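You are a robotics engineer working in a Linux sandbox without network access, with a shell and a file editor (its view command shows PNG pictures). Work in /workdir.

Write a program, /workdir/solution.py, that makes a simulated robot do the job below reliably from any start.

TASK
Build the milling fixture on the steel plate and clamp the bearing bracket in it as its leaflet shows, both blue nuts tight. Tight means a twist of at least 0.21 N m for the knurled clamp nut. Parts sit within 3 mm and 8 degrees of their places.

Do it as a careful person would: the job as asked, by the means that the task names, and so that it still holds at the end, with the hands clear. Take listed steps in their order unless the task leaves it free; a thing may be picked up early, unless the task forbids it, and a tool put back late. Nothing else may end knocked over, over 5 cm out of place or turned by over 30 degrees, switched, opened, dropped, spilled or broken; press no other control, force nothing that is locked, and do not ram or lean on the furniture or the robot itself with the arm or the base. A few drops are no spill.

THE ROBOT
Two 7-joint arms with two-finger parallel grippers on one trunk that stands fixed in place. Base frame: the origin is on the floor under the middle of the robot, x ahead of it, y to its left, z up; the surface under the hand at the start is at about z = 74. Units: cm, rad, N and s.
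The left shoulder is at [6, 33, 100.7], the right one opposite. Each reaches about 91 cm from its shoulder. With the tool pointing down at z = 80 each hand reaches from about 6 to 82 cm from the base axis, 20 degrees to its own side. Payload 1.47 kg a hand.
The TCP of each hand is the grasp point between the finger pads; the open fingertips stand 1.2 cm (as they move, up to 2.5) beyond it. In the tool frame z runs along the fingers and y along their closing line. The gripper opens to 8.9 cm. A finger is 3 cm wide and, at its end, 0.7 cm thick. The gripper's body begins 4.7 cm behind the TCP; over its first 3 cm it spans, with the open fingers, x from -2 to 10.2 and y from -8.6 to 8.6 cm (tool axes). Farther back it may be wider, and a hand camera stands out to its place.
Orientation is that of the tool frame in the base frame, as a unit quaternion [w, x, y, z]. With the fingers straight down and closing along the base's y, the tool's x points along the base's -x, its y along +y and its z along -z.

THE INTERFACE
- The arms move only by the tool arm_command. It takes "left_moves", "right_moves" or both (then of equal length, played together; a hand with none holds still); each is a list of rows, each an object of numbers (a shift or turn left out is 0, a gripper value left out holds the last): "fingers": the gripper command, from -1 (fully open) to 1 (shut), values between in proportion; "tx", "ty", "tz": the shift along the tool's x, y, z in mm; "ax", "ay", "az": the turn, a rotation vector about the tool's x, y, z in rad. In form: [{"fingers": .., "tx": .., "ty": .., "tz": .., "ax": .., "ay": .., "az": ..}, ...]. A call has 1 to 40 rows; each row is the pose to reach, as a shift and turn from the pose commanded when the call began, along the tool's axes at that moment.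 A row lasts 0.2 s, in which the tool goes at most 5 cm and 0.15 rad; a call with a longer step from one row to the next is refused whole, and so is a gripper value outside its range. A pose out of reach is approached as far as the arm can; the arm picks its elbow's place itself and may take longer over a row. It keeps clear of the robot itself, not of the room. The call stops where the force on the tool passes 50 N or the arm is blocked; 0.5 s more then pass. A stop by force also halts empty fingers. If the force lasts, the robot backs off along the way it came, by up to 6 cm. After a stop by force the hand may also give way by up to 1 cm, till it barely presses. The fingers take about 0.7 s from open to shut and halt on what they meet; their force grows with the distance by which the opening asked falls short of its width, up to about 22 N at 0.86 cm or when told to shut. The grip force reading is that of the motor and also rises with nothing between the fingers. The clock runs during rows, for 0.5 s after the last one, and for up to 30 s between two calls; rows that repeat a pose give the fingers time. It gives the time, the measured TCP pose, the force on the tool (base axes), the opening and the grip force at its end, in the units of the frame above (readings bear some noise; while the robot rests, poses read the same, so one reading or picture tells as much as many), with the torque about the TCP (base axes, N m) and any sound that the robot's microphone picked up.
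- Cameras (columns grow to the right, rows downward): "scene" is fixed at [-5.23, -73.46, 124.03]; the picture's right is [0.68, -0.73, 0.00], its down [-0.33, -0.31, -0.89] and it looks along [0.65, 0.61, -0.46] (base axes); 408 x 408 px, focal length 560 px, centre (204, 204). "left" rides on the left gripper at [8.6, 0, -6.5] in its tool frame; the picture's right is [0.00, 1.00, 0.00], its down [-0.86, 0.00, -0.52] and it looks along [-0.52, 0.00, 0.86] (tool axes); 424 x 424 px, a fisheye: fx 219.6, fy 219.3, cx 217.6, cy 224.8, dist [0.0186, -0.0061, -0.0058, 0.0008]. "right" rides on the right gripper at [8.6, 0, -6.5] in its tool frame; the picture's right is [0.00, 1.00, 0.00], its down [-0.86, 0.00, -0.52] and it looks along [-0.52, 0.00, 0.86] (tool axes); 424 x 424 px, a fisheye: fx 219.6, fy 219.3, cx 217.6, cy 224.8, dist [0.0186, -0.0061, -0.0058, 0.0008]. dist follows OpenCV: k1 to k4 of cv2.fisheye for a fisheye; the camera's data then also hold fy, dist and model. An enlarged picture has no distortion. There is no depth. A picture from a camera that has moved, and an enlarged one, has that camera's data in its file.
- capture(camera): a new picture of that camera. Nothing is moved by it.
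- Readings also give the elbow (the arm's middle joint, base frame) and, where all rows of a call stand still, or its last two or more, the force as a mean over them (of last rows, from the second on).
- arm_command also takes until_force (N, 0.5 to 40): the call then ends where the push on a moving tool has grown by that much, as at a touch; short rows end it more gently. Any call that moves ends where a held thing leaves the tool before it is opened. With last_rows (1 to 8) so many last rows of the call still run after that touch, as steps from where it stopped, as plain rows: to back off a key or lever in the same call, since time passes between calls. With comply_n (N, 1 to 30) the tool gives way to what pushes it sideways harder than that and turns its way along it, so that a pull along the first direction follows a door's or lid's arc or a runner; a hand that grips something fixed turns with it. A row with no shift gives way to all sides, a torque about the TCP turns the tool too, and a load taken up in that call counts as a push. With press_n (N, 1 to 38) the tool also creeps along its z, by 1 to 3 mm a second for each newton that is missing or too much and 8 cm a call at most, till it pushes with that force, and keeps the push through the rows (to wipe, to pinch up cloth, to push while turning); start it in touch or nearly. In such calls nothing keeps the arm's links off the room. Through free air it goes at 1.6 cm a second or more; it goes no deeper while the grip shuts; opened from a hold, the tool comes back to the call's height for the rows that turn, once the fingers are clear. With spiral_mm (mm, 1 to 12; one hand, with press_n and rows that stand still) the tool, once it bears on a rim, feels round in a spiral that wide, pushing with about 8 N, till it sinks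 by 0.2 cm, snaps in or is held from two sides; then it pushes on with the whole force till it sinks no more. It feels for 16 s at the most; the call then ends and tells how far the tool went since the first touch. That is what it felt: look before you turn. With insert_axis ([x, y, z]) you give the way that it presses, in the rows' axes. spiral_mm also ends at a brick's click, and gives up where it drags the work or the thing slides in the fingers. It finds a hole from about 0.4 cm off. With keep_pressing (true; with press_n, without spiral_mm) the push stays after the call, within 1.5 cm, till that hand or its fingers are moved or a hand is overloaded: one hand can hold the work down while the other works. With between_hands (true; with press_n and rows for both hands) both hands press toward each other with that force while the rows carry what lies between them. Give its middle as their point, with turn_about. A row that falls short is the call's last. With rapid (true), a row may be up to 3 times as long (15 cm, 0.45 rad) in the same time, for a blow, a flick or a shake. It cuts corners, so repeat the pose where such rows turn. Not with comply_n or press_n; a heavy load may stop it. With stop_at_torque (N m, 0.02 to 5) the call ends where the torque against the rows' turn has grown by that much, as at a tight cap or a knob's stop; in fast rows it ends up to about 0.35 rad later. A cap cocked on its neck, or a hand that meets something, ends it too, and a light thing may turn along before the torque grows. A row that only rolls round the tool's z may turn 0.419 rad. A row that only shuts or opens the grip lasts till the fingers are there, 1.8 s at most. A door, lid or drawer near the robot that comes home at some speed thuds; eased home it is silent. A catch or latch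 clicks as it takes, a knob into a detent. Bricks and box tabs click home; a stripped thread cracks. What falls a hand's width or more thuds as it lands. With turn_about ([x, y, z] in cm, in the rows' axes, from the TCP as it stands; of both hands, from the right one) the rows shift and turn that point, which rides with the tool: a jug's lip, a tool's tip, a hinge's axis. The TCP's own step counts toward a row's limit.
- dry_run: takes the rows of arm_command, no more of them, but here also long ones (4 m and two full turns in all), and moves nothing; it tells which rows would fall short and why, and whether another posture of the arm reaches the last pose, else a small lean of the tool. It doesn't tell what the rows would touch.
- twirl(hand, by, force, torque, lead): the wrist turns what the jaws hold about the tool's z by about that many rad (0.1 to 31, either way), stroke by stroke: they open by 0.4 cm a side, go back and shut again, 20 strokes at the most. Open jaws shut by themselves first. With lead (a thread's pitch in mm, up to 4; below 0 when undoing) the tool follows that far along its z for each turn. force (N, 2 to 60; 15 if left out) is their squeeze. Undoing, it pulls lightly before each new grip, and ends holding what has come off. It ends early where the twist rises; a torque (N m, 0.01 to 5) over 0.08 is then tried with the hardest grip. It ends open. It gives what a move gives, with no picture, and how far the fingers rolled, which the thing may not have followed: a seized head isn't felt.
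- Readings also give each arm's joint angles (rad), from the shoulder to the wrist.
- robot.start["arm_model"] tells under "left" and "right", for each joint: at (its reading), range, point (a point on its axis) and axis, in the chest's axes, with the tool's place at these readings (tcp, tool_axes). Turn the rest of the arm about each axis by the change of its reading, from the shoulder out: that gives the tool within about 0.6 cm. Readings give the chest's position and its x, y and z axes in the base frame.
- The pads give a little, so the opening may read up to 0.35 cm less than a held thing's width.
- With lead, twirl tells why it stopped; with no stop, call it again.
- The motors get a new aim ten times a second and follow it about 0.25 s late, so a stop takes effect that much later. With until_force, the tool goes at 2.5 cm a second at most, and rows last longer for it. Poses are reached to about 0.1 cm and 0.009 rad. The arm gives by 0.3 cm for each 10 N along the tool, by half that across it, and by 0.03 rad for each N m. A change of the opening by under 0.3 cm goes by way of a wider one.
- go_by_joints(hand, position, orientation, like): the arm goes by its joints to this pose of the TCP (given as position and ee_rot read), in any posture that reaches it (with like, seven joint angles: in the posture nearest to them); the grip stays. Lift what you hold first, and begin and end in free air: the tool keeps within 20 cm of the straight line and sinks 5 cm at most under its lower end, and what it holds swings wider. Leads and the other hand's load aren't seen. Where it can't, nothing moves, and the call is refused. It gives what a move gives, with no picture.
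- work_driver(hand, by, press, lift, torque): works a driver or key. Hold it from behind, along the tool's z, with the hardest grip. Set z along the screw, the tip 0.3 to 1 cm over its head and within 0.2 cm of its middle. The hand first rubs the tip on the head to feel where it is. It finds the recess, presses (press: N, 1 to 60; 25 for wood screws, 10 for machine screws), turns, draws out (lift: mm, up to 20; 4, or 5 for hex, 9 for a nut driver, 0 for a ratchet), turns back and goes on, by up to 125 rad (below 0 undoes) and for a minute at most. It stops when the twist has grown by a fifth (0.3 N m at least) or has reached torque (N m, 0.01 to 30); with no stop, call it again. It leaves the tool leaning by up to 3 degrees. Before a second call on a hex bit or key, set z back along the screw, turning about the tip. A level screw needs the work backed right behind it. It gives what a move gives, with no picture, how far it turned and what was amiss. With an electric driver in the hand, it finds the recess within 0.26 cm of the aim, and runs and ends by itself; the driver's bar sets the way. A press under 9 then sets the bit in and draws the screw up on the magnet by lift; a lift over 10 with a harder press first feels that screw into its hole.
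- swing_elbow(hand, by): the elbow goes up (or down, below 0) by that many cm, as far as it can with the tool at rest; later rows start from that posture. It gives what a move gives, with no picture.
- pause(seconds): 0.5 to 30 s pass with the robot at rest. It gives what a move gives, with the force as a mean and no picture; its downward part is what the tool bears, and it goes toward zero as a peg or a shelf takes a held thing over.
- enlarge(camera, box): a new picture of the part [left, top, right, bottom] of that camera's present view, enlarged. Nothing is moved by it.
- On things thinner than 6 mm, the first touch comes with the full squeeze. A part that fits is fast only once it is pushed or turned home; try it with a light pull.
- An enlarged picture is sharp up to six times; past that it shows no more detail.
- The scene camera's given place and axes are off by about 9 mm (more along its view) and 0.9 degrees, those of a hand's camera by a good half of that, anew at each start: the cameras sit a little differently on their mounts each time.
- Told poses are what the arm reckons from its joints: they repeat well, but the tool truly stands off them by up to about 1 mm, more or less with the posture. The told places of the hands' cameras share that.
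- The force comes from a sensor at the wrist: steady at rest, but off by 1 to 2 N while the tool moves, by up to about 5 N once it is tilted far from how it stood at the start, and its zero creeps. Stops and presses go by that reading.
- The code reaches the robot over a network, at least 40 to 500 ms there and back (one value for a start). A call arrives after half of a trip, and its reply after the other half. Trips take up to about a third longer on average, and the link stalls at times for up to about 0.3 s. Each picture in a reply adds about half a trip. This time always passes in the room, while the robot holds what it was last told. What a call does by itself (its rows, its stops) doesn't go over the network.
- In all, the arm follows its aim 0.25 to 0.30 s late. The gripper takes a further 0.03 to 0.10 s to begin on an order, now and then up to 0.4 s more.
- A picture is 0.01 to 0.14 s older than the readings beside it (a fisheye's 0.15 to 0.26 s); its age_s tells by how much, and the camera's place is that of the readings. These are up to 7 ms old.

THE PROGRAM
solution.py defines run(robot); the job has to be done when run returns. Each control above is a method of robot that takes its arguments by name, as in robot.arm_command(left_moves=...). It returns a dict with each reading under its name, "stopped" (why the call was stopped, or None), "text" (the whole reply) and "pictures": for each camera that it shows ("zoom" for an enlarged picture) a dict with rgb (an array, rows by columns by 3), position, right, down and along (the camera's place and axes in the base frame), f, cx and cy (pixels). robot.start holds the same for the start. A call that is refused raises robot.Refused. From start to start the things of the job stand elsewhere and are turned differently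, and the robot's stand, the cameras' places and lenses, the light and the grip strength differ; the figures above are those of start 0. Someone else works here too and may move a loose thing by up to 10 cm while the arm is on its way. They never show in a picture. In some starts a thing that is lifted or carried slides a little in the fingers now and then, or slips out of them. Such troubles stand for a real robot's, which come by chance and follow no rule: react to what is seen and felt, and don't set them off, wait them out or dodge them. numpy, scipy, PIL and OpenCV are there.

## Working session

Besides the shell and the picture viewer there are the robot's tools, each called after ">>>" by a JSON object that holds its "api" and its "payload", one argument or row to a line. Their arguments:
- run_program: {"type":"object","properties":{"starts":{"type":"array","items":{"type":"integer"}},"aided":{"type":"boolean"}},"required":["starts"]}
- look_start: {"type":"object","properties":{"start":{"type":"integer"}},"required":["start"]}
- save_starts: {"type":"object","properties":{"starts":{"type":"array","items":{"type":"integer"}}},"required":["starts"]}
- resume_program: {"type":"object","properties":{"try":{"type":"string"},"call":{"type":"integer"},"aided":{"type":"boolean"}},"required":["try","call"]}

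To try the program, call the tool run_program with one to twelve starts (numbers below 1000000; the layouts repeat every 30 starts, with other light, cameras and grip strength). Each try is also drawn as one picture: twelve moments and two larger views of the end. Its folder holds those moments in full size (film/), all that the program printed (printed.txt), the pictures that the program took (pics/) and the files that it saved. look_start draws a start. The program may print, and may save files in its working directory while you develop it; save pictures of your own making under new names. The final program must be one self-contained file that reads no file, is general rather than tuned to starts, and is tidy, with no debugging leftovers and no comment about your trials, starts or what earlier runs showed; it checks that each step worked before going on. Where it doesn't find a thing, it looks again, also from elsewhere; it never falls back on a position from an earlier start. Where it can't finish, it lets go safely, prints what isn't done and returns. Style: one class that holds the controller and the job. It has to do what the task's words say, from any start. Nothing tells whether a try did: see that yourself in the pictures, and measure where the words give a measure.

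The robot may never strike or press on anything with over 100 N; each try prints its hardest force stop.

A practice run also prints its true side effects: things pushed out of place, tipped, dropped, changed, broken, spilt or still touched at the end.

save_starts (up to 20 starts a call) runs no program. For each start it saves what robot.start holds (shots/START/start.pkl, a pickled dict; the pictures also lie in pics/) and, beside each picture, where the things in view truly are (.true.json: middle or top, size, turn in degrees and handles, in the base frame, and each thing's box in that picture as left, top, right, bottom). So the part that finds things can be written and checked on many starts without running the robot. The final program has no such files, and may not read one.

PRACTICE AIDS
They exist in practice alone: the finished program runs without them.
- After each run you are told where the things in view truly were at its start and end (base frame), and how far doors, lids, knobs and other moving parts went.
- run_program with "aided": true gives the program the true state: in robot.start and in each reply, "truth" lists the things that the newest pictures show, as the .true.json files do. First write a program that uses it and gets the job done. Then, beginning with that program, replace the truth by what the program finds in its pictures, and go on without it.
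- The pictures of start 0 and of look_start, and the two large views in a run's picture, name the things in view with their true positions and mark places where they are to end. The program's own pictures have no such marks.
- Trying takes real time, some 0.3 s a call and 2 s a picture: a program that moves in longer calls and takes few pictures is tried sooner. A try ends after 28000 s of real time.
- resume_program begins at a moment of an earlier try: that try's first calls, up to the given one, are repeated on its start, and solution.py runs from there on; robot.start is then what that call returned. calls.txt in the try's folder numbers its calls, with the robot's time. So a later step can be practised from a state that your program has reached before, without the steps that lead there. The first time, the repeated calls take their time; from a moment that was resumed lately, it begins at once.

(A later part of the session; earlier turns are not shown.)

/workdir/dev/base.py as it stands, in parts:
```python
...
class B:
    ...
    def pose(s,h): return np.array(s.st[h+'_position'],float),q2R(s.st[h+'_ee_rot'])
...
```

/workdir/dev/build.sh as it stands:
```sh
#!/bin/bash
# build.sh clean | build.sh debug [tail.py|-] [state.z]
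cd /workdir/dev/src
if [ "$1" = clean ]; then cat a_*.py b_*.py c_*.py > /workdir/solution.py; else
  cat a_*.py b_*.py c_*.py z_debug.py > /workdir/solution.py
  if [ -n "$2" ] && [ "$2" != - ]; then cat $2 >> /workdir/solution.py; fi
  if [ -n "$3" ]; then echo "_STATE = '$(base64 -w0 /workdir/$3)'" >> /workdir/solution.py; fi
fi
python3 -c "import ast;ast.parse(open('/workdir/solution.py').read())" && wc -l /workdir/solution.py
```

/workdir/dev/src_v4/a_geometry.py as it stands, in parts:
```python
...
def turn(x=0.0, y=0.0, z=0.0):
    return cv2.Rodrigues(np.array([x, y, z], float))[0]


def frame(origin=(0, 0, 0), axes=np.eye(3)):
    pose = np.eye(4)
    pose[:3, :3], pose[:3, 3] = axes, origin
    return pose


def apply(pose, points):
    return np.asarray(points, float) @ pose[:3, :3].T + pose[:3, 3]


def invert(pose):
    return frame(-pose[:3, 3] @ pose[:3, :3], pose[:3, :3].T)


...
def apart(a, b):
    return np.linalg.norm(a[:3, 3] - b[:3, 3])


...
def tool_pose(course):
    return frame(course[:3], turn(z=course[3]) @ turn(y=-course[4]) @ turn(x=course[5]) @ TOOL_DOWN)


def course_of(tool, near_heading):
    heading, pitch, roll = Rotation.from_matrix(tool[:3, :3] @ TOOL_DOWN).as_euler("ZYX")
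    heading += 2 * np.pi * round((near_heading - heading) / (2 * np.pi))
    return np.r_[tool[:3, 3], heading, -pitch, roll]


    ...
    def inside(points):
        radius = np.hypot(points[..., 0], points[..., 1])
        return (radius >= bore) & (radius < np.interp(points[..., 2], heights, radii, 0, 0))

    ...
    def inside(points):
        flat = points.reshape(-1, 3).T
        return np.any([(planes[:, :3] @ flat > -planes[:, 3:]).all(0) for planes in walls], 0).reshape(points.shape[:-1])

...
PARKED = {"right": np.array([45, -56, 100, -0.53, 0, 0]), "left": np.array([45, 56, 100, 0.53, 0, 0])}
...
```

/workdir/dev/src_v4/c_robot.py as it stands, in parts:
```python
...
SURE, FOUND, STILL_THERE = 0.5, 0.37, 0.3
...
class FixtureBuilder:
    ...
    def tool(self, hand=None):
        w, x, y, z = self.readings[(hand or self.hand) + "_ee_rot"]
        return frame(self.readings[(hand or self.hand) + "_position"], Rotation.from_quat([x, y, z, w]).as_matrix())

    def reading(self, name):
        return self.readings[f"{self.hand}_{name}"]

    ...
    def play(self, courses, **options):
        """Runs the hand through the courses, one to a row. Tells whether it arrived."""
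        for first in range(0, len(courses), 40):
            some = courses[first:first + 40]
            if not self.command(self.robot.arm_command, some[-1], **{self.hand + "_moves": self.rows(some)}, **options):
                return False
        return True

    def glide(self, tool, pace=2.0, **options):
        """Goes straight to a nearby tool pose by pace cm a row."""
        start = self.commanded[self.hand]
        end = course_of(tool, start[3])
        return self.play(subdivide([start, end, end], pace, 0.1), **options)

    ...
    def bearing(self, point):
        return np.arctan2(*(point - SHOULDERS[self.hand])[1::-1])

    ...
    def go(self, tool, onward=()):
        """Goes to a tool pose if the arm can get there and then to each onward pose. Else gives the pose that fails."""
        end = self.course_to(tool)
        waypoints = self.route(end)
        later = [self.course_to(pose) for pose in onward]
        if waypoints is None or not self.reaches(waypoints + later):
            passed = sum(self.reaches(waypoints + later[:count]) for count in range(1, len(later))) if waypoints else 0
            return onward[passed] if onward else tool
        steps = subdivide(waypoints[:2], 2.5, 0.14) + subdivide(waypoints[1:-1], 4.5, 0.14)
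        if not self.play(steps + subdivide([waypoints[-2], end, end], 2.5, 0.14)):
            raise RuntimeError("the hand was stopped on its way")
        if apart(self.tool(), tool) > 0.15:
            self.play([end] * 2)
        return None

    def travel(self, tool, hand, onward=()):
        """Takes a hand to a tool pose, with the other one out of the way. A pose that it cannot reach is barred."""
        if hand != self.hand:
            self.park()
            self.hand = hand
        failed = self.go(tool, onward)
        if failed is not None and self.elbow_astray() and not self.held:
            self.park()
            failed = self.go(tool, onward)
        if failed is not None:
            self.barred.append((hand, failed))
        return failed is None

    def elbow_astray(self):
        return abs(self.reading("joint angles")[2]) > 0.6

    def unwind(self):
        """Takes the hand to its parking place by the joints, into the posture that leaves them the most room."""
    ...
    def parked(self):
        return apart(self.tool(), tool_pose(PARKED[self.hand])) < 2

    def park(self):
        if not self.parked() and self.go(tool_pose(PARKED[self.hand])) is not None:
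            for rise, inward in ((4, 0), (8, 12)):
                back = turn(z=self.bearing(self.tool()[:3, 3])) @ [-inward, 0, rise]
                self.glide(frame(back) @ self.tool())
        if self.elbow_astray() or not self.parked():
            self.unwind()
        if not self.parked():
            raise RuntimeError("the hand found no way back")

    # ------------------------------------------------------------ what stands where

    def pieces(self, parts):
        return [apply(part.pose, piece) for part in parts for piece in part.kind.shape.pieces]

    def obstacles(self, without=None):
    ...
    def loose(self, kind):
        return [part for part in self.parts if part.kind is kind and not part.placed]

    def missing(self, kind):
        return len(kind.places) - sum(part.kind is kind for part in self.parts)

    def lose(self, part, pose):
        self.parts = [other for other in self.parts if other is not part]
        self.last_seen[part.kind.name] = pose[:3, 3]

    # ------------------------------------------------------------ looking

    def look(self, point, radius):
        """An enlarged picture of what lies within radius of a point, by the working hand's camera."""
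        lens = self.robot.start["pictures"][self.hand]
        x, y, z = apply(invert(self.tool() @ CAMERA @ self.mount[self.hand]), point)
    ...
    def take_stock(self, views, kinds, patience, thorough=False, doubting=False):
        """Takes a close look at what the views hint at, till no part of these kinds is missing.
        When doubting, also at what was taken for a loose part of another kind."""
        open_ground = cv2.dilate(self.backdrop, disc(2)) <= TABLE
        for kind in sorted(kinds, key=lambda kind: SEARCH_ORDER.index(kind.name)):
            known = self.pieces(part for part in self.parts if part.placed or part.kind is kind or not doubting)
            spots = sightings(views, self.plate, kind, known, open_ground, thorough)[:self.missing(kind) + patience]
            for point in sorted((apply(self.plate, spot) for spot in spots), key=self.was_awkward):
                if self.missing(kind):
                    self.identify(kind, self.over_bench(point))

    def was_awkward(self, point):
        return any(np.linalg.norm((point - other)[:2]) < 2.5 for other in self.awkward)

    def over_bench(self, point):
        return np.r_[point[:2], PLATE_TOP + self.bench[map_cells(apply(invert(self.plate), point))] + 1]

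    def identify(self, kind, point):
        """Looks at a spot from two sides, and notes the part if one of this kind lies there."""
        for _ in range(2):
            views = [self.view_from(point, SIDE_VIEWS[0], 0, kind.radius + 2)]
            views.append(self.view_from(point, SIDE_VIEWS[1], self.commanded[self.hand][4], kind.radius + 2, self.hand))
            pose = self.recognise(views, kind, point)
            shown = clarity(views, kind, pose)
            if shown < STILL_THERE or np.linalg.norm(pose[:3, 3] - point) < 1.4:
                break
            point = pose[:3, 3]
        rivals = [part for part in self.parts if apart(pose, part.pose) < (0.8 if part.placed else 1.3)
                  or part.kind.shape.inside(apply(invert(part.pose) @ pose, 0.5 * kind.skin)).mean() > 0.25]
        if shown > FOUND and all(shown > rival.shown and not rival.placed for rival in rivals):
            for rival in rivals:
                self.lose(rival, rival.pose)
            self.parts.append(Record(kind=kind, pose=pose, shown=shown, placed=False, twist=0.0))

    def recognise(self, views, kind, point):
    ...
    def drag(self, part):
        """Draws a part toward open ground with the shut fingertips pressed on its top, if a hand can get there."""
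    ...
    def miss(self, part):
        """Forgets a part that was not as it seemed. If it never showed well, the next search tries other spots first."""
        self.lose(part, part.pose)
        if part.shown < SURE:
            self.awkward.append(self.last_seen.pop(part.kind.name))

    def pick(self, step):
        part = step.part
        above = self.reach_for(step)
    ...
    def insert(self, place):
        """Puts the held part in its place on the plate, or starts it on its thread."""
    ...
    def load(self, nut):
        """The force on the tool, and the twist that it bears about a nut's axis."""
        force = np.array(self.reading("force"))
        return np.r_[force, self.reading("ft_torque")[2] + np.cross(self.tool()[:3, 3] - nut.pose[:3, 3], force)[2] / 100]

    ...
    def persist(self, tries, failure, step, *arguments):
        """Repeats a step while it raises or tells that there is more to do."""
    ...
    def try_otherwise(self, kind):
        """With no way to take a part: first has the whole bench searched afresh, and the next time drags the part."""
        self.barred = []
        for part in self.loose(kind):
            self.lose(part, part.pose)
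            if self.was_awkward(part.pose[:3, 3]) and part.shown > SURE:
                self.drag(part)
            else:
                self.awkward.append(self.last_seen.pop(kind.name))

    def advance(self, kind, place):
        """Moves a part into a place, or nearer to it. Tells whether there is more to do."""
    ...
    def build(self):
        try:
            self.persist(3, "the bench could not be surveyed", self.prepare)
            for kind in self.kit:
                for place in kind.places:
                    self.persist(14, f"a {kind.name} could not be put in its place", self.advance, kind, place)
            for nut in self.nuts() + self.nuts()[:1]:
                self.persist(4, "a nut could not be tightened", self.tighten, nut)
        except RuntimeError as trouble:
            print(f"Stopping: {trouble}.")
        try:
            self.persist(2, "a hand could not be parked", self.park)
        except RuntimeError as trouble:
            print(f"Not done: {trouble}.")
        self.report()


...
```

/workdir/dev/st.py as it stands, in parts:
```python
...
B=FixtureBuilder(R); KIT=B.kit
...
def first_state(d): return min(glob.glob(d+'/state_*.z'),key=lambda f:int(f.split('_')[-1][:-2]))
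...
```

View /tmp/m.png

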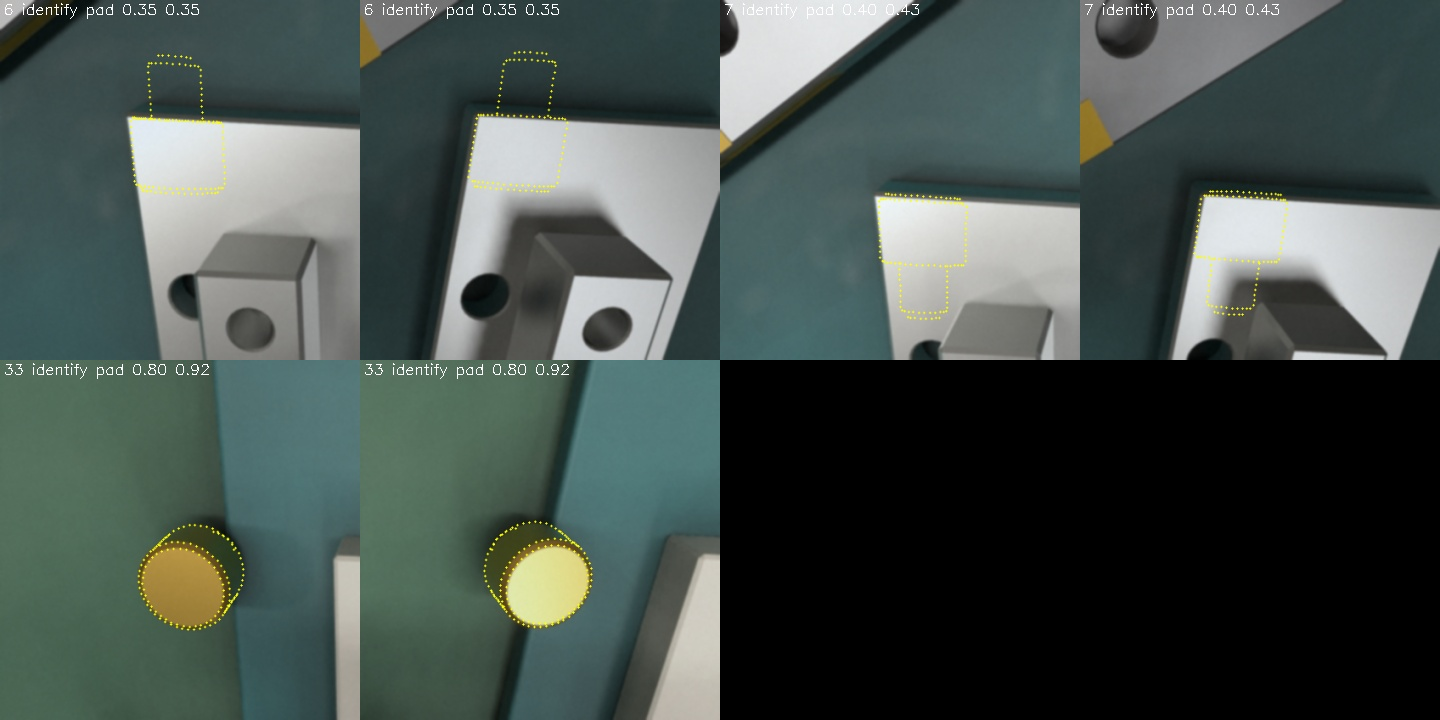

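```bash
cd /workdir; python3 - <<'E'
p='dev/src/c_robot.py'; s=open(p).read()
def rep(a,b):
    global s
    assert s.count(a)==1,(s.count(a),a)
    s=s.replace(a,b)
rep('''        if apart(self.tool(), tool) > 0.15:
            self.play([end] * 2)
        return None
''','''        for _ in range(2):
            if apart(self.tool(), tool) > 0.15:
                self.play([end] * 2)
                self.commanded[self.hand] = course_of(self.tool(), end[3])
        return None
''')
rep('''        if failed is not None and self.elbow_astray() and not self.held:
''','''        if failed is not None and not self.held:
''')
rep('''    def elbow_astray(self):
        return abs(self.reading("joint angles")[2]) > 0.6

''','')
rep('''        if not self.parked() and self.go(tool_pose(PARKED[self.hand])) is not None:
            for rise, inward in ((4, 0), (8, 12)):
                back = turn(z=self.bearing(self.tool()[:3, 3])) @ [-inward, 0, rise]
                self.glide(frame(back) @ self.tool())
        if self.elbow_astray() or not self.parked():
            self.unwind()
''','''        if not self.parked():
            with suppress(RuntimeError):
                self.go(tool_pose(PARKED[self.hand]))
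        for rise, inward in () if self.parked() else ((4, 0), (8, 12)):
            self.glide(frame(turn(z=self.bearing(self.tool()[:3, 3])) @ [-inward, 0, rise]) @ self.tool())
        if not self.parked() or np.abs(self.reading("joint angles"))[[2, 4]].max() > 0.6:
            self.unwind()
''')
rep('''        """Takes a close look at what the views hint at, till no part of these kinds is missing.
''','''        """Takes a close look at what the views hint at, till no part of these kinds is missing or unsure.
''')
rep('''                if self.missing(kind):
                    self.identify(kind, self.over_bench(point))
''','''                if self.missing(kind) or any(part.shown < SURE for part in self.loose(kind)):
                    self.identify(kind, self.over_bench(point))
''')
rep('''        rivals = [part for part in self.parts if apart(pose, part.pose) < (0.8 if part.placed else 1.3)
                  or part.kind.shape.inside(apply(invert(part.pose) @ pose, 0.5 * kind.skin)).mean() > 0.25]
        if shown > FOUND and all(shown > rival.shown and not rival.placed for rival in rivals):
            for rival in rivals:
                self.lose(rival, rival.pose)
            self.parts.append(Record(kind=kind, pose=pose, shown=shown, placed=False, twist=0.0))
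''','''        if shown > FOUND:
            self.note(Record(kind=kind, pose=pose, shown=shown, placed=False, twist=0.0))

    def note(self, found):
        """Adds a part to those known, unless one that shows better is in the same spot or its kind is complete."""
        def within(a, b):
            return b.kind.shape.inside(apply(invert(b.pose) @ a.pose, 0.5 * a.kind.skin)).mean() > 0.25

        rivals = [part for part in self.parts if apart(found.pose, part.pose) < (0.8 if part.placed else 1.3)
                  or within(found, part) or within(part, found)]
        if all(found.shown > rival.shown and not rival.placed for rival in rivals):
            self.parts.append(found)
            for rival in rivals:
                self.lose(rival, rival.pose)
            if self.missing(found.kind) < 0:
                self.forget(min(self.loose(found.kind), key=lambda part: part.shown))
''')
rep('''    def lose(self, part, pose):
        self.parts = [other for other in self.parts if other is not part]
''','''    def forget(self, part):
        self.parts = [other for other in self.parts if other is not part]

    def lose(self, part, pose):
        self.forget(part)
''')
rep('''        self.lose(part, part.pose)
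        if part.shown < SURE:
            self.awkward.append(self.last_seen.pop(part.kind.name))
''','''        if part.shown < SURE:
            self.set_aside(part)
        else:
            self.lose(part, part.pose)
''')
rep('''        self.last_seen[part.kind.name] = pose[:3, 3]
''','''        self.last_seen[part.kind.name] = pose[:3, 3]

    def set_aside(self, part):
        """Forgets a part, and has searches try all other spots before this one."""
        self.forget(part)
        self.awkward.append(part.pose[:3, 3])
''')
rep('''        """Forgets a part that was not as it seemed. If it never showed well, the next search tries other spots first."""
''','''        """Forgets a part that was not as it seemed: it has been moved, or if it never showed well it was a mistake."""
''')
rep('''            self.lose(part, part.pose)
            if self.was_awkward(part.pose[:3, 3]) and part.shown > SURE:
                self.drag(part)
            else:
                self.awkward.append(self.last_seen.pop(kind.name))
''','''            if self.was_awkward(part.pose[:3, 3]) and part.shown > SURE:
                self.lose(part, part.pose)
                self.drag(part)
            else:
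                self.set_aside(part)
''')
rep('self.persist(4, "a nut could not be tightened"','self.persist(6, "a nut could not be tightened"')
open(p,'w').write(s)
E
cat > /tmp/t10.py <<'E'
import sys; sys.path.insert(0,'/workdir/dev')
from st import *
d='/workdir/runs/016_start174'; load(first_state(d))
def within(a,b): return b.kind.shape.inside(apply(invert(b.pose) @ a.pose, 0.5 * a.kind.skin)).mean()
for d in sorted(glob.glob('/workdir/runs/016_*')):
  for f in (first_state(d), max(glob.glob(d+'/state_*.z'),key=lambda f:int(f.split('_')[-1][:-2]))):
    load(f)
    print(d[-3:],[(a.kind.name.split()[-1],b.kind.name.split()[-1],round(within(a,b),2)) for a in B.parts for b in B.parts if a is not b and within(a,b)>0.05])
E
python3 /tmp/t10.py
```

```text
150 []
150 [('pin', 'bracket', np.float64(0.18)), ('pin', 'bracket', np.float64(0.18))]
152 []
152 [('pin', 'bracket', np.float64(0.18)), ('pin', 'bracket', np.float64(0.18))]
156 []
156 [('pin', 'bracket', np.float64(0.18)), ('pin', 'bracket', np.float64(0.18))]
160 []
160 [('pin', 'bracket', np.float64(0.18)), ('pin', 'bracket', np.float64(0.18))]
163 []
163 [('pin', 'bracket', np.float64(0.18)), ('pin', 'bracket', np.float64(0.18))]
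165 []
165 [('pin', 'bracket', np.float64(0.18)), ('pin', 'bracket', np.float64(0.18))]
171 []
171 [('pin', 'bracket', np.float64(0.18)), ('pin', 'bracket', np.float64(0.18))]
174 [('pad', 'bracket', np.float64(0.2))]
174 [('pin', 'bracket', np.float64(0.18)), ('pin', 'bracket', np.float64(0.18))]
175 []
175 [('pin', 'bracket', np.float64(0.18)), ('pin', 'bracket', np.float64(0.18))]
177 []
177 [('pin', 'bracket', np.float64(0.18)), ('pin', 'bracket', np.float64(0.18))]
178 []
178 [('pin', 'bracket', np.float64(0.18)), ('pin', 'bracket', np.float64(0.18))]
179 []
179 [('pin', 'bracket', np.float64(0.18)), ('pin', 'bracket', np.float64(0.18))]
```

```bash
cd /workdir; python3 - <<'E'
p='dev/src/c_robot.py'; s=open(p).read()
def rep(a,b):
    global s
    assert s.count(a)==1,(s.count(a),a)
    s=s.replace(a,b)
rep('''0.5 * a.kind.skin)).mean() > 0.25
''','''0.5 * a.kind.skin)).mean()
''')
rep('''or within(found, part) or within(part, found)]''','''or within(found, part) > 0.25 or not part.placed and within(part, found) > 0.15]''')
open(p,'w').write(s)
E
dev/build.sh debug; python3 -m pyflakes solution.py 2>&1 | head; rm -rf dev/src_v5; cp -r dev/src dev/src_v5
```

```text
1682 /workdir/solution.py
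python3.13: No module named pyflakes
```

>>> {"api": "run_program", "payload": {
  "starts": [181,183,184,185,187,188,189,191,192,194,196,197],
  "aided": true
}}

```text
start 181: the program ran to its end; ended at 1273 s after 663 calls; force stops 0; side effects: none; picture: runs/017_start181/film.png
truly, at the start (base frame, cm): rest pad middle [49.4, 18.1, 76.1], turned -76.0 degrees; rest pad middle [79.2, 10.2, 75.3], turned 129.0 degrees; rest pad middle [48.8, 21.9, 76.1], turned 40.0 degrees; locating pin middle [55.4, 29.8, 74.7], turned -5.0 degrees; locating pin middle [52.2, 9.8, 76.9], turned -28.0 degrees; heel post middle [49.7, 13.5, 77.0], turned 100.0 degrees; heel post middle [65.6, 27.8, 76.2], turned 156.0 degrees; bearing bracket middle [49.1, -1.7, 76.5], turned 87.0 degrees; clamping strap middle [49.5, -18.1, 75.4], turned -110.0 degrees; thick washer middle [60.0, -26.0, 75.9], turned -90.0 degrees; clamping strap middle [70.1, -43.6, 74.6], turned -3.0 degrees; thick washer middle [60.0, -31.5, 75.9], turned -90.0 degrees; knurled clamp nut middle [45.0, 6.7, 74.9], turned -15.0 degrees; knurled clamp nut middle [57.7, -38.7, 75.7], turned 65.0 degrees; fixture kit board middle [62.0, -8.0, 75.2], turned -90.0 degrees; fixture plate middle [67.0, -8.0, 78.3], turned -90.0 degrees
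truly, at the end (base frame, cm): rest pad middle [68.8, -3.9, 76.9], turned -151.0 degrees; rest pad middle [67.0, -12.0, 76.9], turned 85.0 degrees; rest pad middle [65.4, -3.9, 76.9], turned 19.0 degrees; locating pin middle [65.3, -6.7, 77.7], turned -78.0 degrees; locating pin middle [68.9, -9.1, 77.7], turned -55.0 degrees; heel post middle [67.1, 2.7, 77.8], turned 130.0 degrees; heel post middle [67.1, -18.6, 77.8], turned 146.0 degrees; bearing bracket middle [67.1, -7.9, 79.9], turned 90.0 degrees; clamping strap middle [67.1, -0.1, 79.8], turned 90.0 degrees; thick washer middle [67.0, -0.5, 80.7], turned -50.0 degrees; clamping strap middle [67.0, -15.7, 79.8], turned -89.0 degrees; thick washer middle [67.0, -15.4, 80.7], turned -73.0 degrees; knurled clamp nut middle [67.1, -15.3, 81.9], turned -6.0 degrees; knurled clamp nut middle [67.1, -0.6, 81.9], turned 91.0 degrees; fixed jaw middle [71.0, 49.2, 75.1], turned 92.0 degrees; sliding jaw middle [71.0, 42.8, 75.1], turned 92.0 degrees
Twist measured on the nuts (N m): 0.38, 0.45.
placed 14 cpu 198 events 0

start 183: the program ran to its end; ended at 1455 s after 697 calls; force stops 0; side effects: none; picture: runs/017_start183/film.png
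truly, at the start (base frame, cm): rest pad middle [52.6, 15.3, 76.1], turned 107.0 degrees; rest pad middle [51.7, 11.9, 76.1], turned 87.0 degrees; rest pad middle [70.8, 36.3, 76.1], turned 107.0 degrees; locating pin middle [72.6, 30.5, 76.1], turned 80.0 degrees; locating pin middle [51.1, 3.4, 76.9], turned 104.0 degrees; heel post middle [59.7, 42.8, 76.2], turned 58.0 degrees; heel post middle [43.6, 35.6, 77.0], turned -54.0 degrees; bearing bracket middle [47.0, 23.0, 76.5], turned -90.0 degrees; clamping strap middle [64.6, -25.1, 75.4], turned 128.0 degrees; thick washer middle [55.0, -11.0, 75.9], turned -90.0 degrees; clamping strap middle [44.7, -18.8, 75.4], turned 147.0 degrees; thick washer middle [55.0, -16.5, 75.9], turned -90.0 degrees; knurled clamp nut middle [55.8, -25.1, 75.7], turned -68.0 degrees; knurled clamp nut middle [48.6, -9.9, 75.7], turned -61.0 degrees; fixture kit board middle [57.0, 7.0, 75.2], turned -90.0 degrees; fixture plate middle [62.0, 7.0, 78.3], turned -90.0 degrees
truly, at the end (base frame, cm): rest pad middle [62.2, 3.0, 76.9], turned 62.0 degrees; rest pad middle [60.5, 10.9, 76.9], turned -172.0 degrees; rest pad middle [63.9, 11.0, 76.9], turned 87.0 degrees; locating pin middle [60.4, 8.2, 77.8], turned -11.0 degrees; locating pin middle [64.0, 5.8, 77.8], turned 106.0 degrees; heel post middle [62.2, 17.5, 77.7], turned -22.0 degrees; heel post middle [62.2, -3.6, 77.8], turned 61.0 degrees; bearing bracket middle [62.2, 7.1, 79.9], turned -91.0 degrees; clamping strap middle [62.2, -0.7, 79.8], turned -90.0 degrees; thick washer middle [62.2, 14.4, 80.7], turned -110.0 degrees; clamping strap middle [62.2, 14.6, 79.8], turned 90.0 degrees; thick washer middle [62.1, -0.4, 80.7], turned -88.0 degrees; knurled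 clamp nut middle [62.2, -0.4, 81.9], turned -48.0 degrees; knurled clamp nut middle [62.2, 14.4, 81.9], turned -45.0 degrees; sliding jaw middle [66.0, 57.8, 75.1], turned 92.0 degrees; fixed jaw middle [66.0, 64.2, 75.1], turned 92.0 degrees
Twist measured on the nuts (N m): 0.45, 0.48.
placed 14 cpu 190 events 1

start 184: the program ran to its end; ended at 1069 s after 595 calls; force stops 0; side effects: none; picture: runs/017_start184/film.png
truly, at the start (base frame, cm): rest pad middle [56.8, 1.9, 76.1], turned -99.0 degrees; rest pad middle [77.8, 9.6, 75.3], turned -151.0 degrees; rest pad middle [49.2, 13.2, 76.1], turned 143.0 degrees; locating pin middle [48.0, 18.6, 76.9], turned -163.0 degrees; locating pin middle [53.8, 7.2, 76.9], turned -159.0 degrees; heel post middle [51.7, 20.0, 77.0], turned 110.0 degrees; heel post middle [74.6, 14.8, 77.0], turned -14.0 degrees; bearing bracket middle [47.8, -1.8, 76.5], turned -2.0 degrees; clamping strap middle [66.4, -40.2, 75.4], turned -3.0 degrees; thick washer middle [60.0, -26.0, 75.9], turned -90.0 degrees; clamping strap middle [68.2, -34.3, 75.4], turned 34.0 degrees; thick washer middle [60.0, -31.5, 75.9], turned -90.0 degrees; knurled clamp nut middle [56.0, -16.3, 75.7], turned -17.0 degrees; knurled clamp nut middle [47.5, -39.6, 75.7], turned 80.0 degrees; fixture kit board middle [62.0, -8.0, 75.2], turned -90.0 degrees; fixture plate middle [67.0, -8.0, 78.3], turned -90.0 degrees
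truly, at the end (base frame, cm): rest pad middle [68.7, -3.9, 76.9], turned -144.0 degrees; rest pad middle [67.0, -12.0, 76.9], turned 169.0 degrees; rest pad middle [65.3, -4.0, 76.9], turned 123.0 degrees; locating pin middle [65.2, -6.7, 77.7], turned -124.0 degrees; locating pin middle [68.8, -9.1, 77.7], turned -180.0 degrees; heel post middle [67.0, 2.7, 77.7], turned 144.0 degrees; heel post middle [67.0, -18.5, 77.8], turned 1.0 degrees; bearing bracket middle [67.1, -8.0, 79.9], turned -90.0 degrees; clamping strap middle [66.9, -15.6, 79.8], turned -89.0 degrees; thick washer middle [67.0, -15.4, 80.7], turned -75.0 degrees; clamping strap middle [67.0, -0.1, 79.8], turned 90.0 degrees; thick washer middle [67.0, -0.6, 80.7], turned -55.0 degrees; knurled clamp nut middle [67.0, -0.6, 81.9], turned -14.0 degrees; knurled clamp nut middle [67.0, -15.4, 81.9], turned 121.0 degrees; fixed jaw middle [71.0, 49.2, 75.1], turned 92.0 degrees; sliding jaw middle [71.0, 42.8, 75.1], turned 92.0 degrees
Twist measured on the nuts (N m): 0.33, 0.40.
placed 14 cpu 182 events 0

start 185: the program ran to its end; ended at 1066 s after 645 calls; force stops 0; side effects: none; picture: runs/017_start185/film.png
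truly, at the start (base frame, cm): rest pad middle [70.7, 36.8, 75.3], turned 55.0 degrees; rest pad middle [54.1, 39.4, 75.3], turned 132.0 degrees; rest pad middle [73.7, 40.3, 75.3], turned -19.0 degrees; locating pin middle [46.2, 20.6, 76.1], turned -31.0 degrees; locating pin middle [51.9, 15.7, 76.9], turned 7.0 degrees; heel post middle [67.3, 17.5, 77.0], turned -121.0 degrees; heel post middle [53.5, 21.1, 77.0], turned -86.0 degrees; bearing bracket middle [48.6, -2.2, 76.5], turned 163.0 degrees; clamping strap middle [64.7, -33.6, 75.1], turned -48.0 degrees; thick washer middle [60.0, -16.0, 75.9], turned -90.0 degrees; clamping strap middle [74.5, -23.7, 75.4], turned -157.0 degrees; thick washer middle [60.0, -21.5, 75.9], turned -90.0 degrees; knurled clamp nut middle [43.7, 6.0, 74.9], turned -20.0 degrees; knurled clamp nut middle [45.1, -19.0, 74.9], turned 94.0 degrees; fixture kit board middle [62.0, 2.0, 75.2], turned -90.0 degrees; fixture plate middle [67.0, 2.0, 78.3], turned -90.0 degrees
truly, at the end (base frame, cm): rest pad middle [65.3, 6.0, 76.9], turned 70.0 degrees; rest pad middle [68.7, 6.0, 76.9], turned 98.0 degrees; rest pad middle [67.0, -2.0, 76.9], turned -73.0 degrees; locating pin middle [68.8, 0.8, 77.7], turned -41.0 degrees; locating pin middle [65.2, 3.2, 77.7], turned -67.0 degrees; heel post middle [67.0, -8.6, 77.7], turned -106.0 degrees; heel post middle [67.0, 12.6, 77.8], turned -130.0 degrees; bearing bracket middle [66.9, 2.0, 79.9], turned 90.0 degrees; clamping strap middle [67.1, 9.7, 79.8], turned 90.0 degrees; thick washer middle [66.9, -5.3, 80.7], turned -77.0 degrees; clamping strap middle [67.0, -5.7, 79.8], turned -90.0 degrees; thick washer middle [67.0, 9.4, 80.7], turned -68.0 degrees; knurled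 clamp nut middle [67.0, 9.4, 81.9], turned -8.0 degrees; knurled clamp nut middle [67.0, -5.4, 81.9], turned 125.0 degrees; fixed jaw middle [71.0, 59.2, 75.1], turned 92.0 degrees; sliding jaw middle [71.0, 52.8, 75.1], turned 92.0 degrees
Twist measured on the nuts (N m): 0.37, 0.33.
placed 14 cpu 163 events 0

start 187: the program ran to its end; ended at 1282 s after 706 calls; force stops 0; side effects: none; picture: runs/017_start187/film.png
truly, at the start (base frame, cm): rest pad middle [78.9, 4.0, 75.3], turned -123.0 degrees; rest pad middle [53.1, 29.6, 75.3], turned 114.0 degrees; rest pad middle [49.5, -12.1, 76.1], turned -80.0 degrees; locating pin middle [60.5, 27.2, 74.9], turned 23.0 degrees; locating pin middle [67.4, 29.1, 74.8], turned -179.0 degrees; heel post middle [74.7, 11.5, 77.0], turned 108.0 degrees; heel post middle [57.1, 27.4, 76.2], turned -101.0 degrees; bearing bracket middle [49.7, 0.7, 76.5], turned 120.0 degrees; clamping strap middle [45.9, -24.9, 75.1], turned 72.0 degrees; thick washer middle [60.0, -26.0, 75.9], turned -90.0 degrees; clamping strap middle [69.6, -38.1, 75.4], turned -41.0 degrees; thick washer middle [60.0, -31.5, 75.9], turned -90.0 degrees; knurled clamp nut middle [51.7, -24.3, 75.7], turned -22.0 degrees; knurled clamp nut middle [61.2, -36.6, 75.7], turned 11.0 degrees; fixture kit board middle [62.0, -8.0, 75.2], turned -90.0 degrees; fixture plate middle [67.0, -8.0, 78.3], turned -90.0 degrees
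truly, at the end (base frame, cm): rest pad middle [66.9, -12.0, 76.9], turned -168.0 degrees; rest pad middle [65.3, -4.0, 76.9], turned 129.0 degrees; rest pad middle [68.7, -4.0, 76.9], turned -39.0 degrees; locating pin middle [65.2, -6.8, 77.7], turned -44.0 degrees; locating pin middle [68.8, -9.2, 77.7], turned 12.0 degrees; heel post middle [66.9, -18.6, 77.8], turned 124.0 degrees; heel post middle [67.0, 2.6, 77.8], turned -161.0 degrees; bearing bracket middle [67.0, -8.0, 79.9], turned 89.0 degrees; clamping strap middle [67.0, -15.8, 79.8], turned -90.0 degrees; thick washer middle [66.9, -15.4, 80.7], turned -88.0 degrees; clamping strap middle [67.1, -0.2, 79.8], turned 90.0 degrees; thick washer middle [67.0, -0.7, 80.7], turned -76.0 degrees; knurled clamp nut middle [67.0, -15.4, 81.9], turned -18.0 degrees; knurled clamp nut middle [67.0, -0.6, 81.9], turned 29.0 degrees; fixed jaw middle [71.0, 49.2, 75.1], turned 92.0 degrees; sliding jaw middle [71.0, 42.8, 75.1], turned 92.0 degrees
Twist measured on the nuts (N m): 0.35, 0.47.
placed 14 cpu 208 events 1

start 188: the program ran to its end; ended at 1349 s after 715 calls; force stops 0; side effects: none; picture: runs/017_start188/film.png
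truly, at the start (base frame, cm): rest pad middle [52.6, 24.7, 76.1], turned -77.0 degrees; rest pad middle [45.7, 15.2, 75.3], turned 128.0 degrees; rest pad middle [79.2, 27.5, 75.3], turned -95.0 degrees; locating pin middle [75.0, 38.0, 76.1], turned 1.0 degrees; locating pin middle [75.0, 32.4, 76.9], turned -45.0 degrees; heel post middle [67.5, 41.0, 76.2], turned -40.0 degrees; heel post middle [74.9, 24.5, 77.0], turned -23.0 degrees; bearing bracket middle [54.4, 6.5, 76.5], turned -77.0 degrees; clamping strap middle [68.0, -31.1, 75.4], turned -37.0 degrees; thick washer middle [60.0, -16.0, 75.9], turned -90.0 degrees; clamping strap middle [48.0, -20.0, 75.4], turned 0.0 degrees; thick washer middle [60.0, -21.5, 75.9], turned -90.0 degrees; knurled clamp nut middle [46.1, 5.3, 75.3], turned -96.0 degrees; knurled clamp nut middle [48.2, -7.9, 75.7], turned -143.0 degrees; sliding jaw middle [71.0, 52.8, 75.1], turned 92.0 degrees; clamping knob middle [79.7, 50.8, 75.8], turned -90.0 degrees
truly, at the end (base frame, cm): rest pad middle [68.7, 5.9, 76.9], turned -87.0 degrees; rest pad middle [65.3, 5.9, 76.9], turned 177.0 degrees; rest pad middle [67.0, -2.0, 76.9], turned -151.0 degrees; locating pin middle [65.2, 3.2, 77.7], turned -88.0 degrees; locating pin middle [68.8, 0.7, 77.7], turned -75.0 degrees; heel post middle [67.0, 12.6, 77.8], turned -100.0 degrees; heel post middle [67.0, -8.6, 77.8], turned -99.0 degrees; bearing bracket middle [67.0, 1.9, 79.9], turned -90.0 degrees; clamping strap middle [66.9, -5.8, 79.8], turned -89.0 degrees; thick washer middle [67.0, 9.3, 80.7], turned -66.0 degrees; clamping strap middle [67.1, 9.7, 79.8], turned 90.0 degrees; thick washer middle [66.9, -5.5, 80.7], turned -78.0 degrees; knurled clamp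 nut middle [67.0, -5.4, 81.9], turned 128.0 degrees; knurled clamp nut middle [67.0, 9.4, 81.9], turned -115.0 degrees; fixed jaw middle [71.0, 59.2, 75.1], turned 92.0 degrees; sliding jaw middle [71.0, 52.8, 75.1], turned 92.0 degrees
Twist measured on the nuts (N m): 0.31, 0.37.
placed 14 cpu 155 events 0

start 189: the program ran to its end; ended at 1251 s after 774 calls; force stops 0; side effects: none; picture: runs/017_start189/film.png
truly, at the start (base frame, cm): rest pad middle [44.5, -2.0, 75.3], turned -156.0 degrees; rest pad middle [57.4, -9.8, 76.1], turned -139.0 degrees; rest pad middle [73.5, 11.1, 76.1], turned -46.0 degrees; locating pin middle [47.7, 7.2, 76.9], turned 98.0 degrees; locating pin middle [57.4, 24.4, 74.7], turned 18.0 degrees; heel post middle [74.0, 7.1, 77.0], turned 57.0 degrees; heel post middle [47.8, 2.4, 77.0], turned -88.0 degrees; bearing bracket middle [47.8, -10.8, 76.5], turned 46.0 degrees; clamping strap middle [67.8, -48.2, 75.0], turned 173.0 degrees; thick washer middle [60.0, -31.0, 75.9], turned -90.0 degrees; clamping strap middle [50.8, -20.0, 75.4], turned -12.0 degrees; thick washer middle [60.0, -36.5, 75.9], turned -90.0 degrees; knurled clamp nut middle [75.5, -33.5, 75.7], turned -7.0 degrees; knurled clamp nut middle [44.1, -34.0, 74.9], turned -106.0 degrees; fixture plate middle [67.0, -13.0, 78.3], turned -90.0 degrees; fixture kit board middle [62.0, -13.0, 75.2], turned -90.0 degrees
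truly, at the end (base frame, cm): rest pad middle [68.7, -9.0, 76.9], turned 140.0 degrees; rest pad middle [65.4, -9.0, 76.9], turned -134.0 degrees; rest pad middle [67.0, -17.1, 76.9], turned -122.0 degrees; locating pin middle [68.8, -14.2, 77.7], turned 78.0 degrees; locating pin middle [65.2, -11.8, 77.7], turned -13.0 degrees; heel post middle [67.0, -23.6, 77.8], turned 89.0 degrees; heel post middle [67.1, -2.4, 77.8], turned -99.0 degrees; bearing bracket middle [67.1, -13.1, 79.9], turned 90.0 degrees; clamping strap middle [67.1, -20.8, 79.8], turned -91.0 degrees; thick washer middle [67.0, -5.7, 80.7], turned -66.0 degrees; clamping strap middle [67.1, -5.3, 79.8], turned 90.0 degrees; thick washer middle [66.9, -20.4, 80.7], turned -80.0 degrees; knurled clamp nut middle [67.0, -20.4, 81.9], turned 23.0 degrees; knurled clamp nut middle [67.0, -5.6, 81.9], turned -52.0 degrees; fixed jaw middle [71.0, 44.2, 75.1], turned 92.0 degrees; sliding jaw middle [71.0, 37.8, 75.1], turned 92.0 degrees
Twist measured on the nuts (N m): 0.40, 0.34.
placed 14 cpu 183 events 2

start 191: the program ran to its end; ended at 1229 s after 659 calls; force stops 0; side effects: none; picture: runs/017_start191/film.png
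truly, at the start (base frame, cm): rest pad middle [52.1, 17.6, 76.1], turned -65.0 degrees; rest pad middle [72.5, 11.4, 76.1], turned 112.0 degrees; rest pad middle [52.0, 24.9, 76.1], turned -170.0 degrees; locating pin middle [66.3, 25.7, 76.9], turned 95.0 degrees; locating pin middle [76.6, 8.1, 76.9], turned -133.0 degrees; heel post middle [52.4, 5.6, 77.0], turned 14.0 degrees; heel post middle [49.9, 0.4, 77.0], turned -54.0 degrees; bearing bracket middle [48.7, -10.7, 76.5], turned -114.0 degrees; clamping strap middle [65.8, -28.4, 75.4], turned 121.0 degrees; thick washer middle [60.0, -26.0, 75.9], turned -90.0 degrees; clamping strap middle [70.9, -39.5, 75.4], turned -74.0 degrees; thick washer middle [60.0, -31.5, 75.9], turned -90.0 degrees; knurled clamp nut middle [62.4, -35.9, 75.7], turned -131.0 degrees; knurled clamp nut middle [52.1, -37.0, 75.7], turned 178.0 degrees; fixture kit board middle [62.0, -8.0, 75.2], turned -90.0 degrees; fixture plate middle [67.0, -8.0, 78.3], turned -90.0 degrees
truly, at the end (base frame, cm): rest pad middle [68.7, -4.1, 76.9], turned -125.0 degrees; rest pad middle [65.3, -4.1, 76.9], turned -18.0 degrees; rest pad middle [66.9, -12.1, 76.9], turned -162.0 degrees; locating pin middle [68.8, -9.3, 77.7], turned 61.0 degrees; locating pin middle [65.2, -6.8, 77.7], turned 152.0 degrees; heel post middle [67.0, 2.6, 77.8], turned -22.0 degrees; heel post middle [66.9, -18.6, 77.8], turned -39.0 degrees; bearing bracket middle [67.0, -8.1, 79.9], turned -90.0 degrees; clamping strap middle [67.0, -15.8, 79.8], turned -90.0 degrees; thick washer middle [67.0, -15.5, 80.7], turned -89.0 degrees; clamping strap middle [67.0, -0.2, 79.8], turned 90.0 degrees; thick washer middle [67.0, -0.7, 80.7], turned -56.0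 degrees; knurled clamp nut middle [67.0, -0.7, 81.9], turned -94.0 degrees; knurled clamp nut middle [66.9, -15.5, 81.9], turned -162.0 degrees; fixed jaw middle [71.0, 49.2, 75.1], turned 92.0 degrees; sliding jaw middle [71.0, 42.8, 75.1], turned 92.0 degrees
Twist measured on the nuts (N m): 0.44, 0.39.
placed 14 cpu 196 events 1

start 192: the program ran to its end; ended at 1279 s after 705 calls; force stops 0; side effects: none; picture: runs/017_start192/film.png
truly, at the start (base frame, cm): rest pad middle [39.7, -3.7, 75.3], turned -12.0 degrees; rest pad middle [42.8, 17.6, 76.1], turned -126.0 degrees; rest pad middle [58.5, 32.6, 75.3], turned 108.0 degrees; locating pin middle [47.2, 14.9, 75.5], turned -74.0 degrees; locating pin middle [62.7, 30.2, 76.9], turned 167.0 degrees; heel post middle [43.0, 0.7, 77.0], turned -1.0 degrees; heel post middle [69.3, 31.9, 76.2], turned -34.0 degrees; bearing bracket middle [48.0, -9.8, 76.5], turned -121.0 degrees; clamping strap middle [69.4, -35.2, 75.4], turned 55.0 degrees; thick washer middle [55.0, -21.0, 75.9], turned -90.0 degrees; clamping strap middle [45.9, -35.6, 75.4], turned 3.0 degrees; thick washer middle [55.0, -26.5, 75.9], turned -90.0 degrees; knurled clamp nut middle [44.9, -19.0, 75.7], turned -176.0 degrees; knurled clamp nut middle [43.3, -25.5, 75.7], turned 88.0 degrees; fixture kit board middle [57.0, -3.0, 75.2], turned -90.0 degrees; sliding jaw middle [66.0, 47.8, 75.1], turned 92.0 degrees
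truly, at the end (base frame, cm): rest pad middle [60.3, 1.0, 76.9], turned 53.0 degrees; rest pad middle [62.0, -7.0, 76.9], turned -159.0 degrees; rest pad middle [63.7, 1.0, 76.9], turned 78.0 degrees; locating pin middle [60.2, -1.8, 77.8], turned -150.0 degrees; locating pin middle [63.8, -4.2, 77.8], turned 142.0 degrees; heel post middle [62.0, 7.6, 77.8], turned -16.0 degrees; heel post middle [62.0, -13.6, 77.8], turned -108.0 degrees; bearing bracket middle [62.0, -3.1, 79.9], turned -90.0 degrees; clamping strap middle [62.1, 4.8, 79.8], turned 91.0 degrees; thick washer middle [61.9, -10.4, 80.7], turned -69.0 degrees; clamping strap middle [62.0, -10.8, 79.8], turned -89.0 degrees; thick washer middle [62.1, 4.3, 80.7], turned -50.0 degrees; knurled clamp nut middle [62.0, -10.4, 81.9], turned 178.0 degrees; knurled clamp nut middle [62.0, 4.4, 81.9], turned 97.0 degrees; fixed jaw middle [66.0, 54.2, 75.1], turned 92.0 degrees; sliding jaw middle [66.0, 47.8, 75.1], turned 92.0 degrees
Twist measured on the nuts (N m): 0.45, 0.49.
placed 14 cpu 183 events 2

start 194: the program ran to its end; ended at 1322 s after 690 calls; force stops 0; side effects: none; picture: runs/017_start194/film.png
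truly, at the start (base frame, cm): rest pad middle [48.1, 34.6, 74.9], turned -157.0 degrees; rest pad middle [66.8, 33.4, 75.3], turned 170.0 degrees; rest pad middle [42.9, -0.7, 76.1], turned 7.0 degrees; locating pin middle [49.1, 17.7, 76.9], turned 27.0 degrees; locating pin middle [71.0, 8.4, 76.9], turned 176.0 degrees; heel post middle [41.5, 9.2, 76.2], turned 121.0 degrees; heel post middle [52.5, -2.2, 77.0], turned -111.0 degrees; bearing bracket middle [43.5, -21.7, 76.5], turned -36.0 degrees; clamping strap middle [66.1, -20.7, 75.4], turned 177.0 degrees; thick washer middle [55.0, -21.0, 75.9], turned -90.0 degrees; clamping strap middle [54.4, -36.1, 75.4], turned 95.0 degrees; thick washer middle [55.0, -26.5, 75.9], turned -90.0 degrees; knurled clamp nut middle [65.0, -27.6, 75.7], turned 9.0 degrees; knurled clamp nut middle [68.0, -36.5, 75.7], turned -131.0 degrees; fixture plate middle [62.0, -3.0, 78.3], turned -90.0 degrees; leaflet middle [88.0, -22.9, 87.3], turned -97.0 degrees
truly, at the end (base frame, cm): rest pad middle [62.0, -6.9, 76.9], turned -155.0 degrees; rest pad middle [63.7, 1.0, 76.9], turned 22.0 degrees; locating pin middle [63.8, -4.2, 77.8], turned 11.0 degrees; locating pin middle [60.3, -1.8, 77.8], turned -169.0 degrees; heel post middle [62.0, 7.7, 77.7], turned 88.0 degrees; heel post middle [62.0, -13.5, 77.8], turned -157.0 degrees; bearing bracket middle [62.1, -3.1, 79.9], turned -90.0 degrees; clamping strap middle [62.1, -10.7, 79.8], turned -91.0 degrees; thick washer middle [62.0, 4.4, 80.7], turned -70.0 degrees; clamping strap middle [62.1, 4.7, 79.8], turned 90.0 degrees; thick washer middle [62.0, -10.4, 80.7], turned -84.0 degrees; knurled clamp nut middle [62.0, 4.5, 81.9], turned 5.0 degrees; knurled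 clamp nut middle [62.0, -10.3, 81.9], turned -124.0 degrees; fixed jaw middle [66.0, 54.2, 75.1], turned 92.0 degrees; sliding jaw middle [66.0, 47.8, 75.1], turned 92.0 degrees; aluminium billet middle [75.1, 54.0, 75.7], turned 2.0 degrees
Twist measured on the nuts (N m): 0.40, 0.48.
placed 14 cpu 179 events 0

start 196: the program ran to its end; ended at 1078 s after 606 calls; force stops 0; side effects: none; picture: runs/017_start196/film.png
truly, at the start (base frame, cm): rest pad middle [52.2, 7.5, 76.1], turned -128.0 degrees; rest pad middle [47.2, 27.3, 75.3], turned 36.0 degrees; rest pad middle [66.5, 28.2, 75.3], turned -14.0 degrees; locating pin middle [60.3, 25.3, 76.9], turned -14.0 degrees; locating pin middle [47.1, 16.4, 76.9], turned -50.0 degrees; heel post middle [54.5, 29.2, 76.2], turned 149.0 degrees; heel post middle [38.9, 1.3, 76.2], turned -124.0 degrees; bearing bracket middle [45.5, -9.4, 76.5], turned -83.0 degrees; clamping strap middle [57.0, -40.0, 75.4], turned -149.0 degrees; thick washer middle [55.0, -26.0, 75.9], turned -90.0 degrees; clamping strap middle [60.1, -30.0, 75.4], turned -109.0 degrees; thick washer middle [55.0, -31.5, 75.9], turned -90.0 degrees; knurled clamp nut middle [48.7, 2.3, 75.7], turned -147.0 degrees; knurled clamp nut middle [42.9, -25.2, 75.7], turned -2.0 degrees; fixture kit board middle [57.0, -8.0, 75.2], turned -90.0 degrees; fixture plate middle [62.0, -8.0, 78.3], turned -90.0 degrees
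truly, at the end (base frame, cm): rest pad middle [62.0, -12.0, 76.9], turned -158.0 degrees; rest pad middle [60.2, -4.0, 76.9], turned 71.0 degrees; rest pad middle [63.6, -4.0, 76.9], turned -55.0 degrees; locating pin middle [60.2, -6.8, 77.7], turned 81.0 degrees; locating pin middle [63.8, -9.2, 77.7], turned -75.0 degrees; heel post middle [62.0, -18.6, 77.7], turned 74.0 degrees; heel post middle [62.0, 2.6, 77.8], turned -139.0 degrees; bearing bracket middle [62.0, -8.0, 79.9], turned -90.0 degrees; clamping strap middle [62.0, -15.7, 79.8], turned -89.0 degrees; thick washer middle [61.9, -15.4, 80.7], turned -88.0 degrees; clamping strap middle [62.0, -0.2, 79.8], turned 90.0 degrees; thick washer middle [62.0, -0.6, 80.7], turned -59.0 degrees; knurled clamp nut middle [61.9, -15.4, 81.9], turned -162.0 degrees; knurled clamp nut middle [62.0, -0.6, 81.9], turned 46.0 degrees; fixed jaw middle [66.0, 49.2, 75.1], turned 92.0 degrees; sliding jaw middle [66.0, 42.8, 75.1], turned 92.0 degrees
Twist measured on the nuts (N m): 0.32, 0.35.
placed 14 cpu 164 events 0

start 197: the program ran to its end; ended at 1634 s after 895 calls; force stops 0; side effects: none; picture: runs/017_start197/film.png
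truly, at the start (base frame, cm): rest pad middle [74.1, 7.7, 75.3], turned 159.0 degrees; rest pad middle [71.1, 13.3, 76.1], turned -7.0 degrees; rest pad middle [64.7, 32.0, 75.3], turned 106.0 degrees; locating pin middle [51.8, 34.6, 76.1], turned 83.0 degrees; locating pin middle [39.1, -1.6, 76.1], turned -78.0 degrees; heel post middle [58.8, 29.6, 77.0], turned 155.0 degrees; heel post middle [49.8, 32.1, 75.1], turned -156.0 degrees; bearing bracket middle [43.1, 6.6, 76.5], turned 102.0 degrees; clamping strap middle [43.8, -26.3, 75.4], turned -157.0 degrees; thick washer middle [55.0, -21.0, 75.9], turned -90.0 degrees; clamping strap middle [44.7, -36.4, 75.4], turned -100.0 degrees; thick washer middle [55.0, -26.5, 75.9], turned -90.0 degrees; knurled clamp nut middle [44.8, -17.6, 75.7], turned -4.0 degrees; knurled clamp nut middle [49.8, -10.1, 75.7], turned 28.0 degrees; fixture plate middle [62.0, -3.0, 78.3], turned -90.0 degrees; fixture kit board middle [57.0, -3.0, 75.2], turned -90.0 degrees
truly, at the end (base frame, cm): rest pad middle [60.3, 1.1, 76.9], turned -176.0 degrees; rest pad middle [62.0, -6.9, 76.9], turned 123.0 degrees; rest pad middle [63.7, 1.1, 76.9], turned 76.0 degrees; locating pin middle [60.2, -1.7, 77.7], turned -8.0 degrees; locating pin middle [63.8, -4.1, 77.7], turned -59.0 degrees; heel post middle [62.0, 7.7, 77.7], turned 95.0 degrees; heel post middle [62.0, -13.5, 77.8], turned 63.0 degrees; bearing bracket middle [62.1, -2.9, 79.9], turned 90.0 degrees; clamping strap middle [61.9, 4.9, 79.8], turned 90.0 degrees; thick washer middle [62.0, 4.5, 80.7], turned -76.0 degrees; clamping strap middle [62.1, -10.7, 79.8], turned -90.0 degrees; thick washer middle [62.0, -10.2, 80.7], turned -86.0 degrees; knurled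 clamp nut middle [62.0, 4.5, 81.9], turned 9.0 degrees; knurled clamp nut middle [62.0, -10.3, 81.9], turned 128.0 degrees; fixed jaw middle [66.0, 54.2, 75.1], turned 92.0 degrees; sliding jaw middle [66.0, 47.8, 75.1], turned 92.0 degrees
Twist measured on the nuts (N m): 0.55, 0.41.
placed 14 cpu 298 events 4
```

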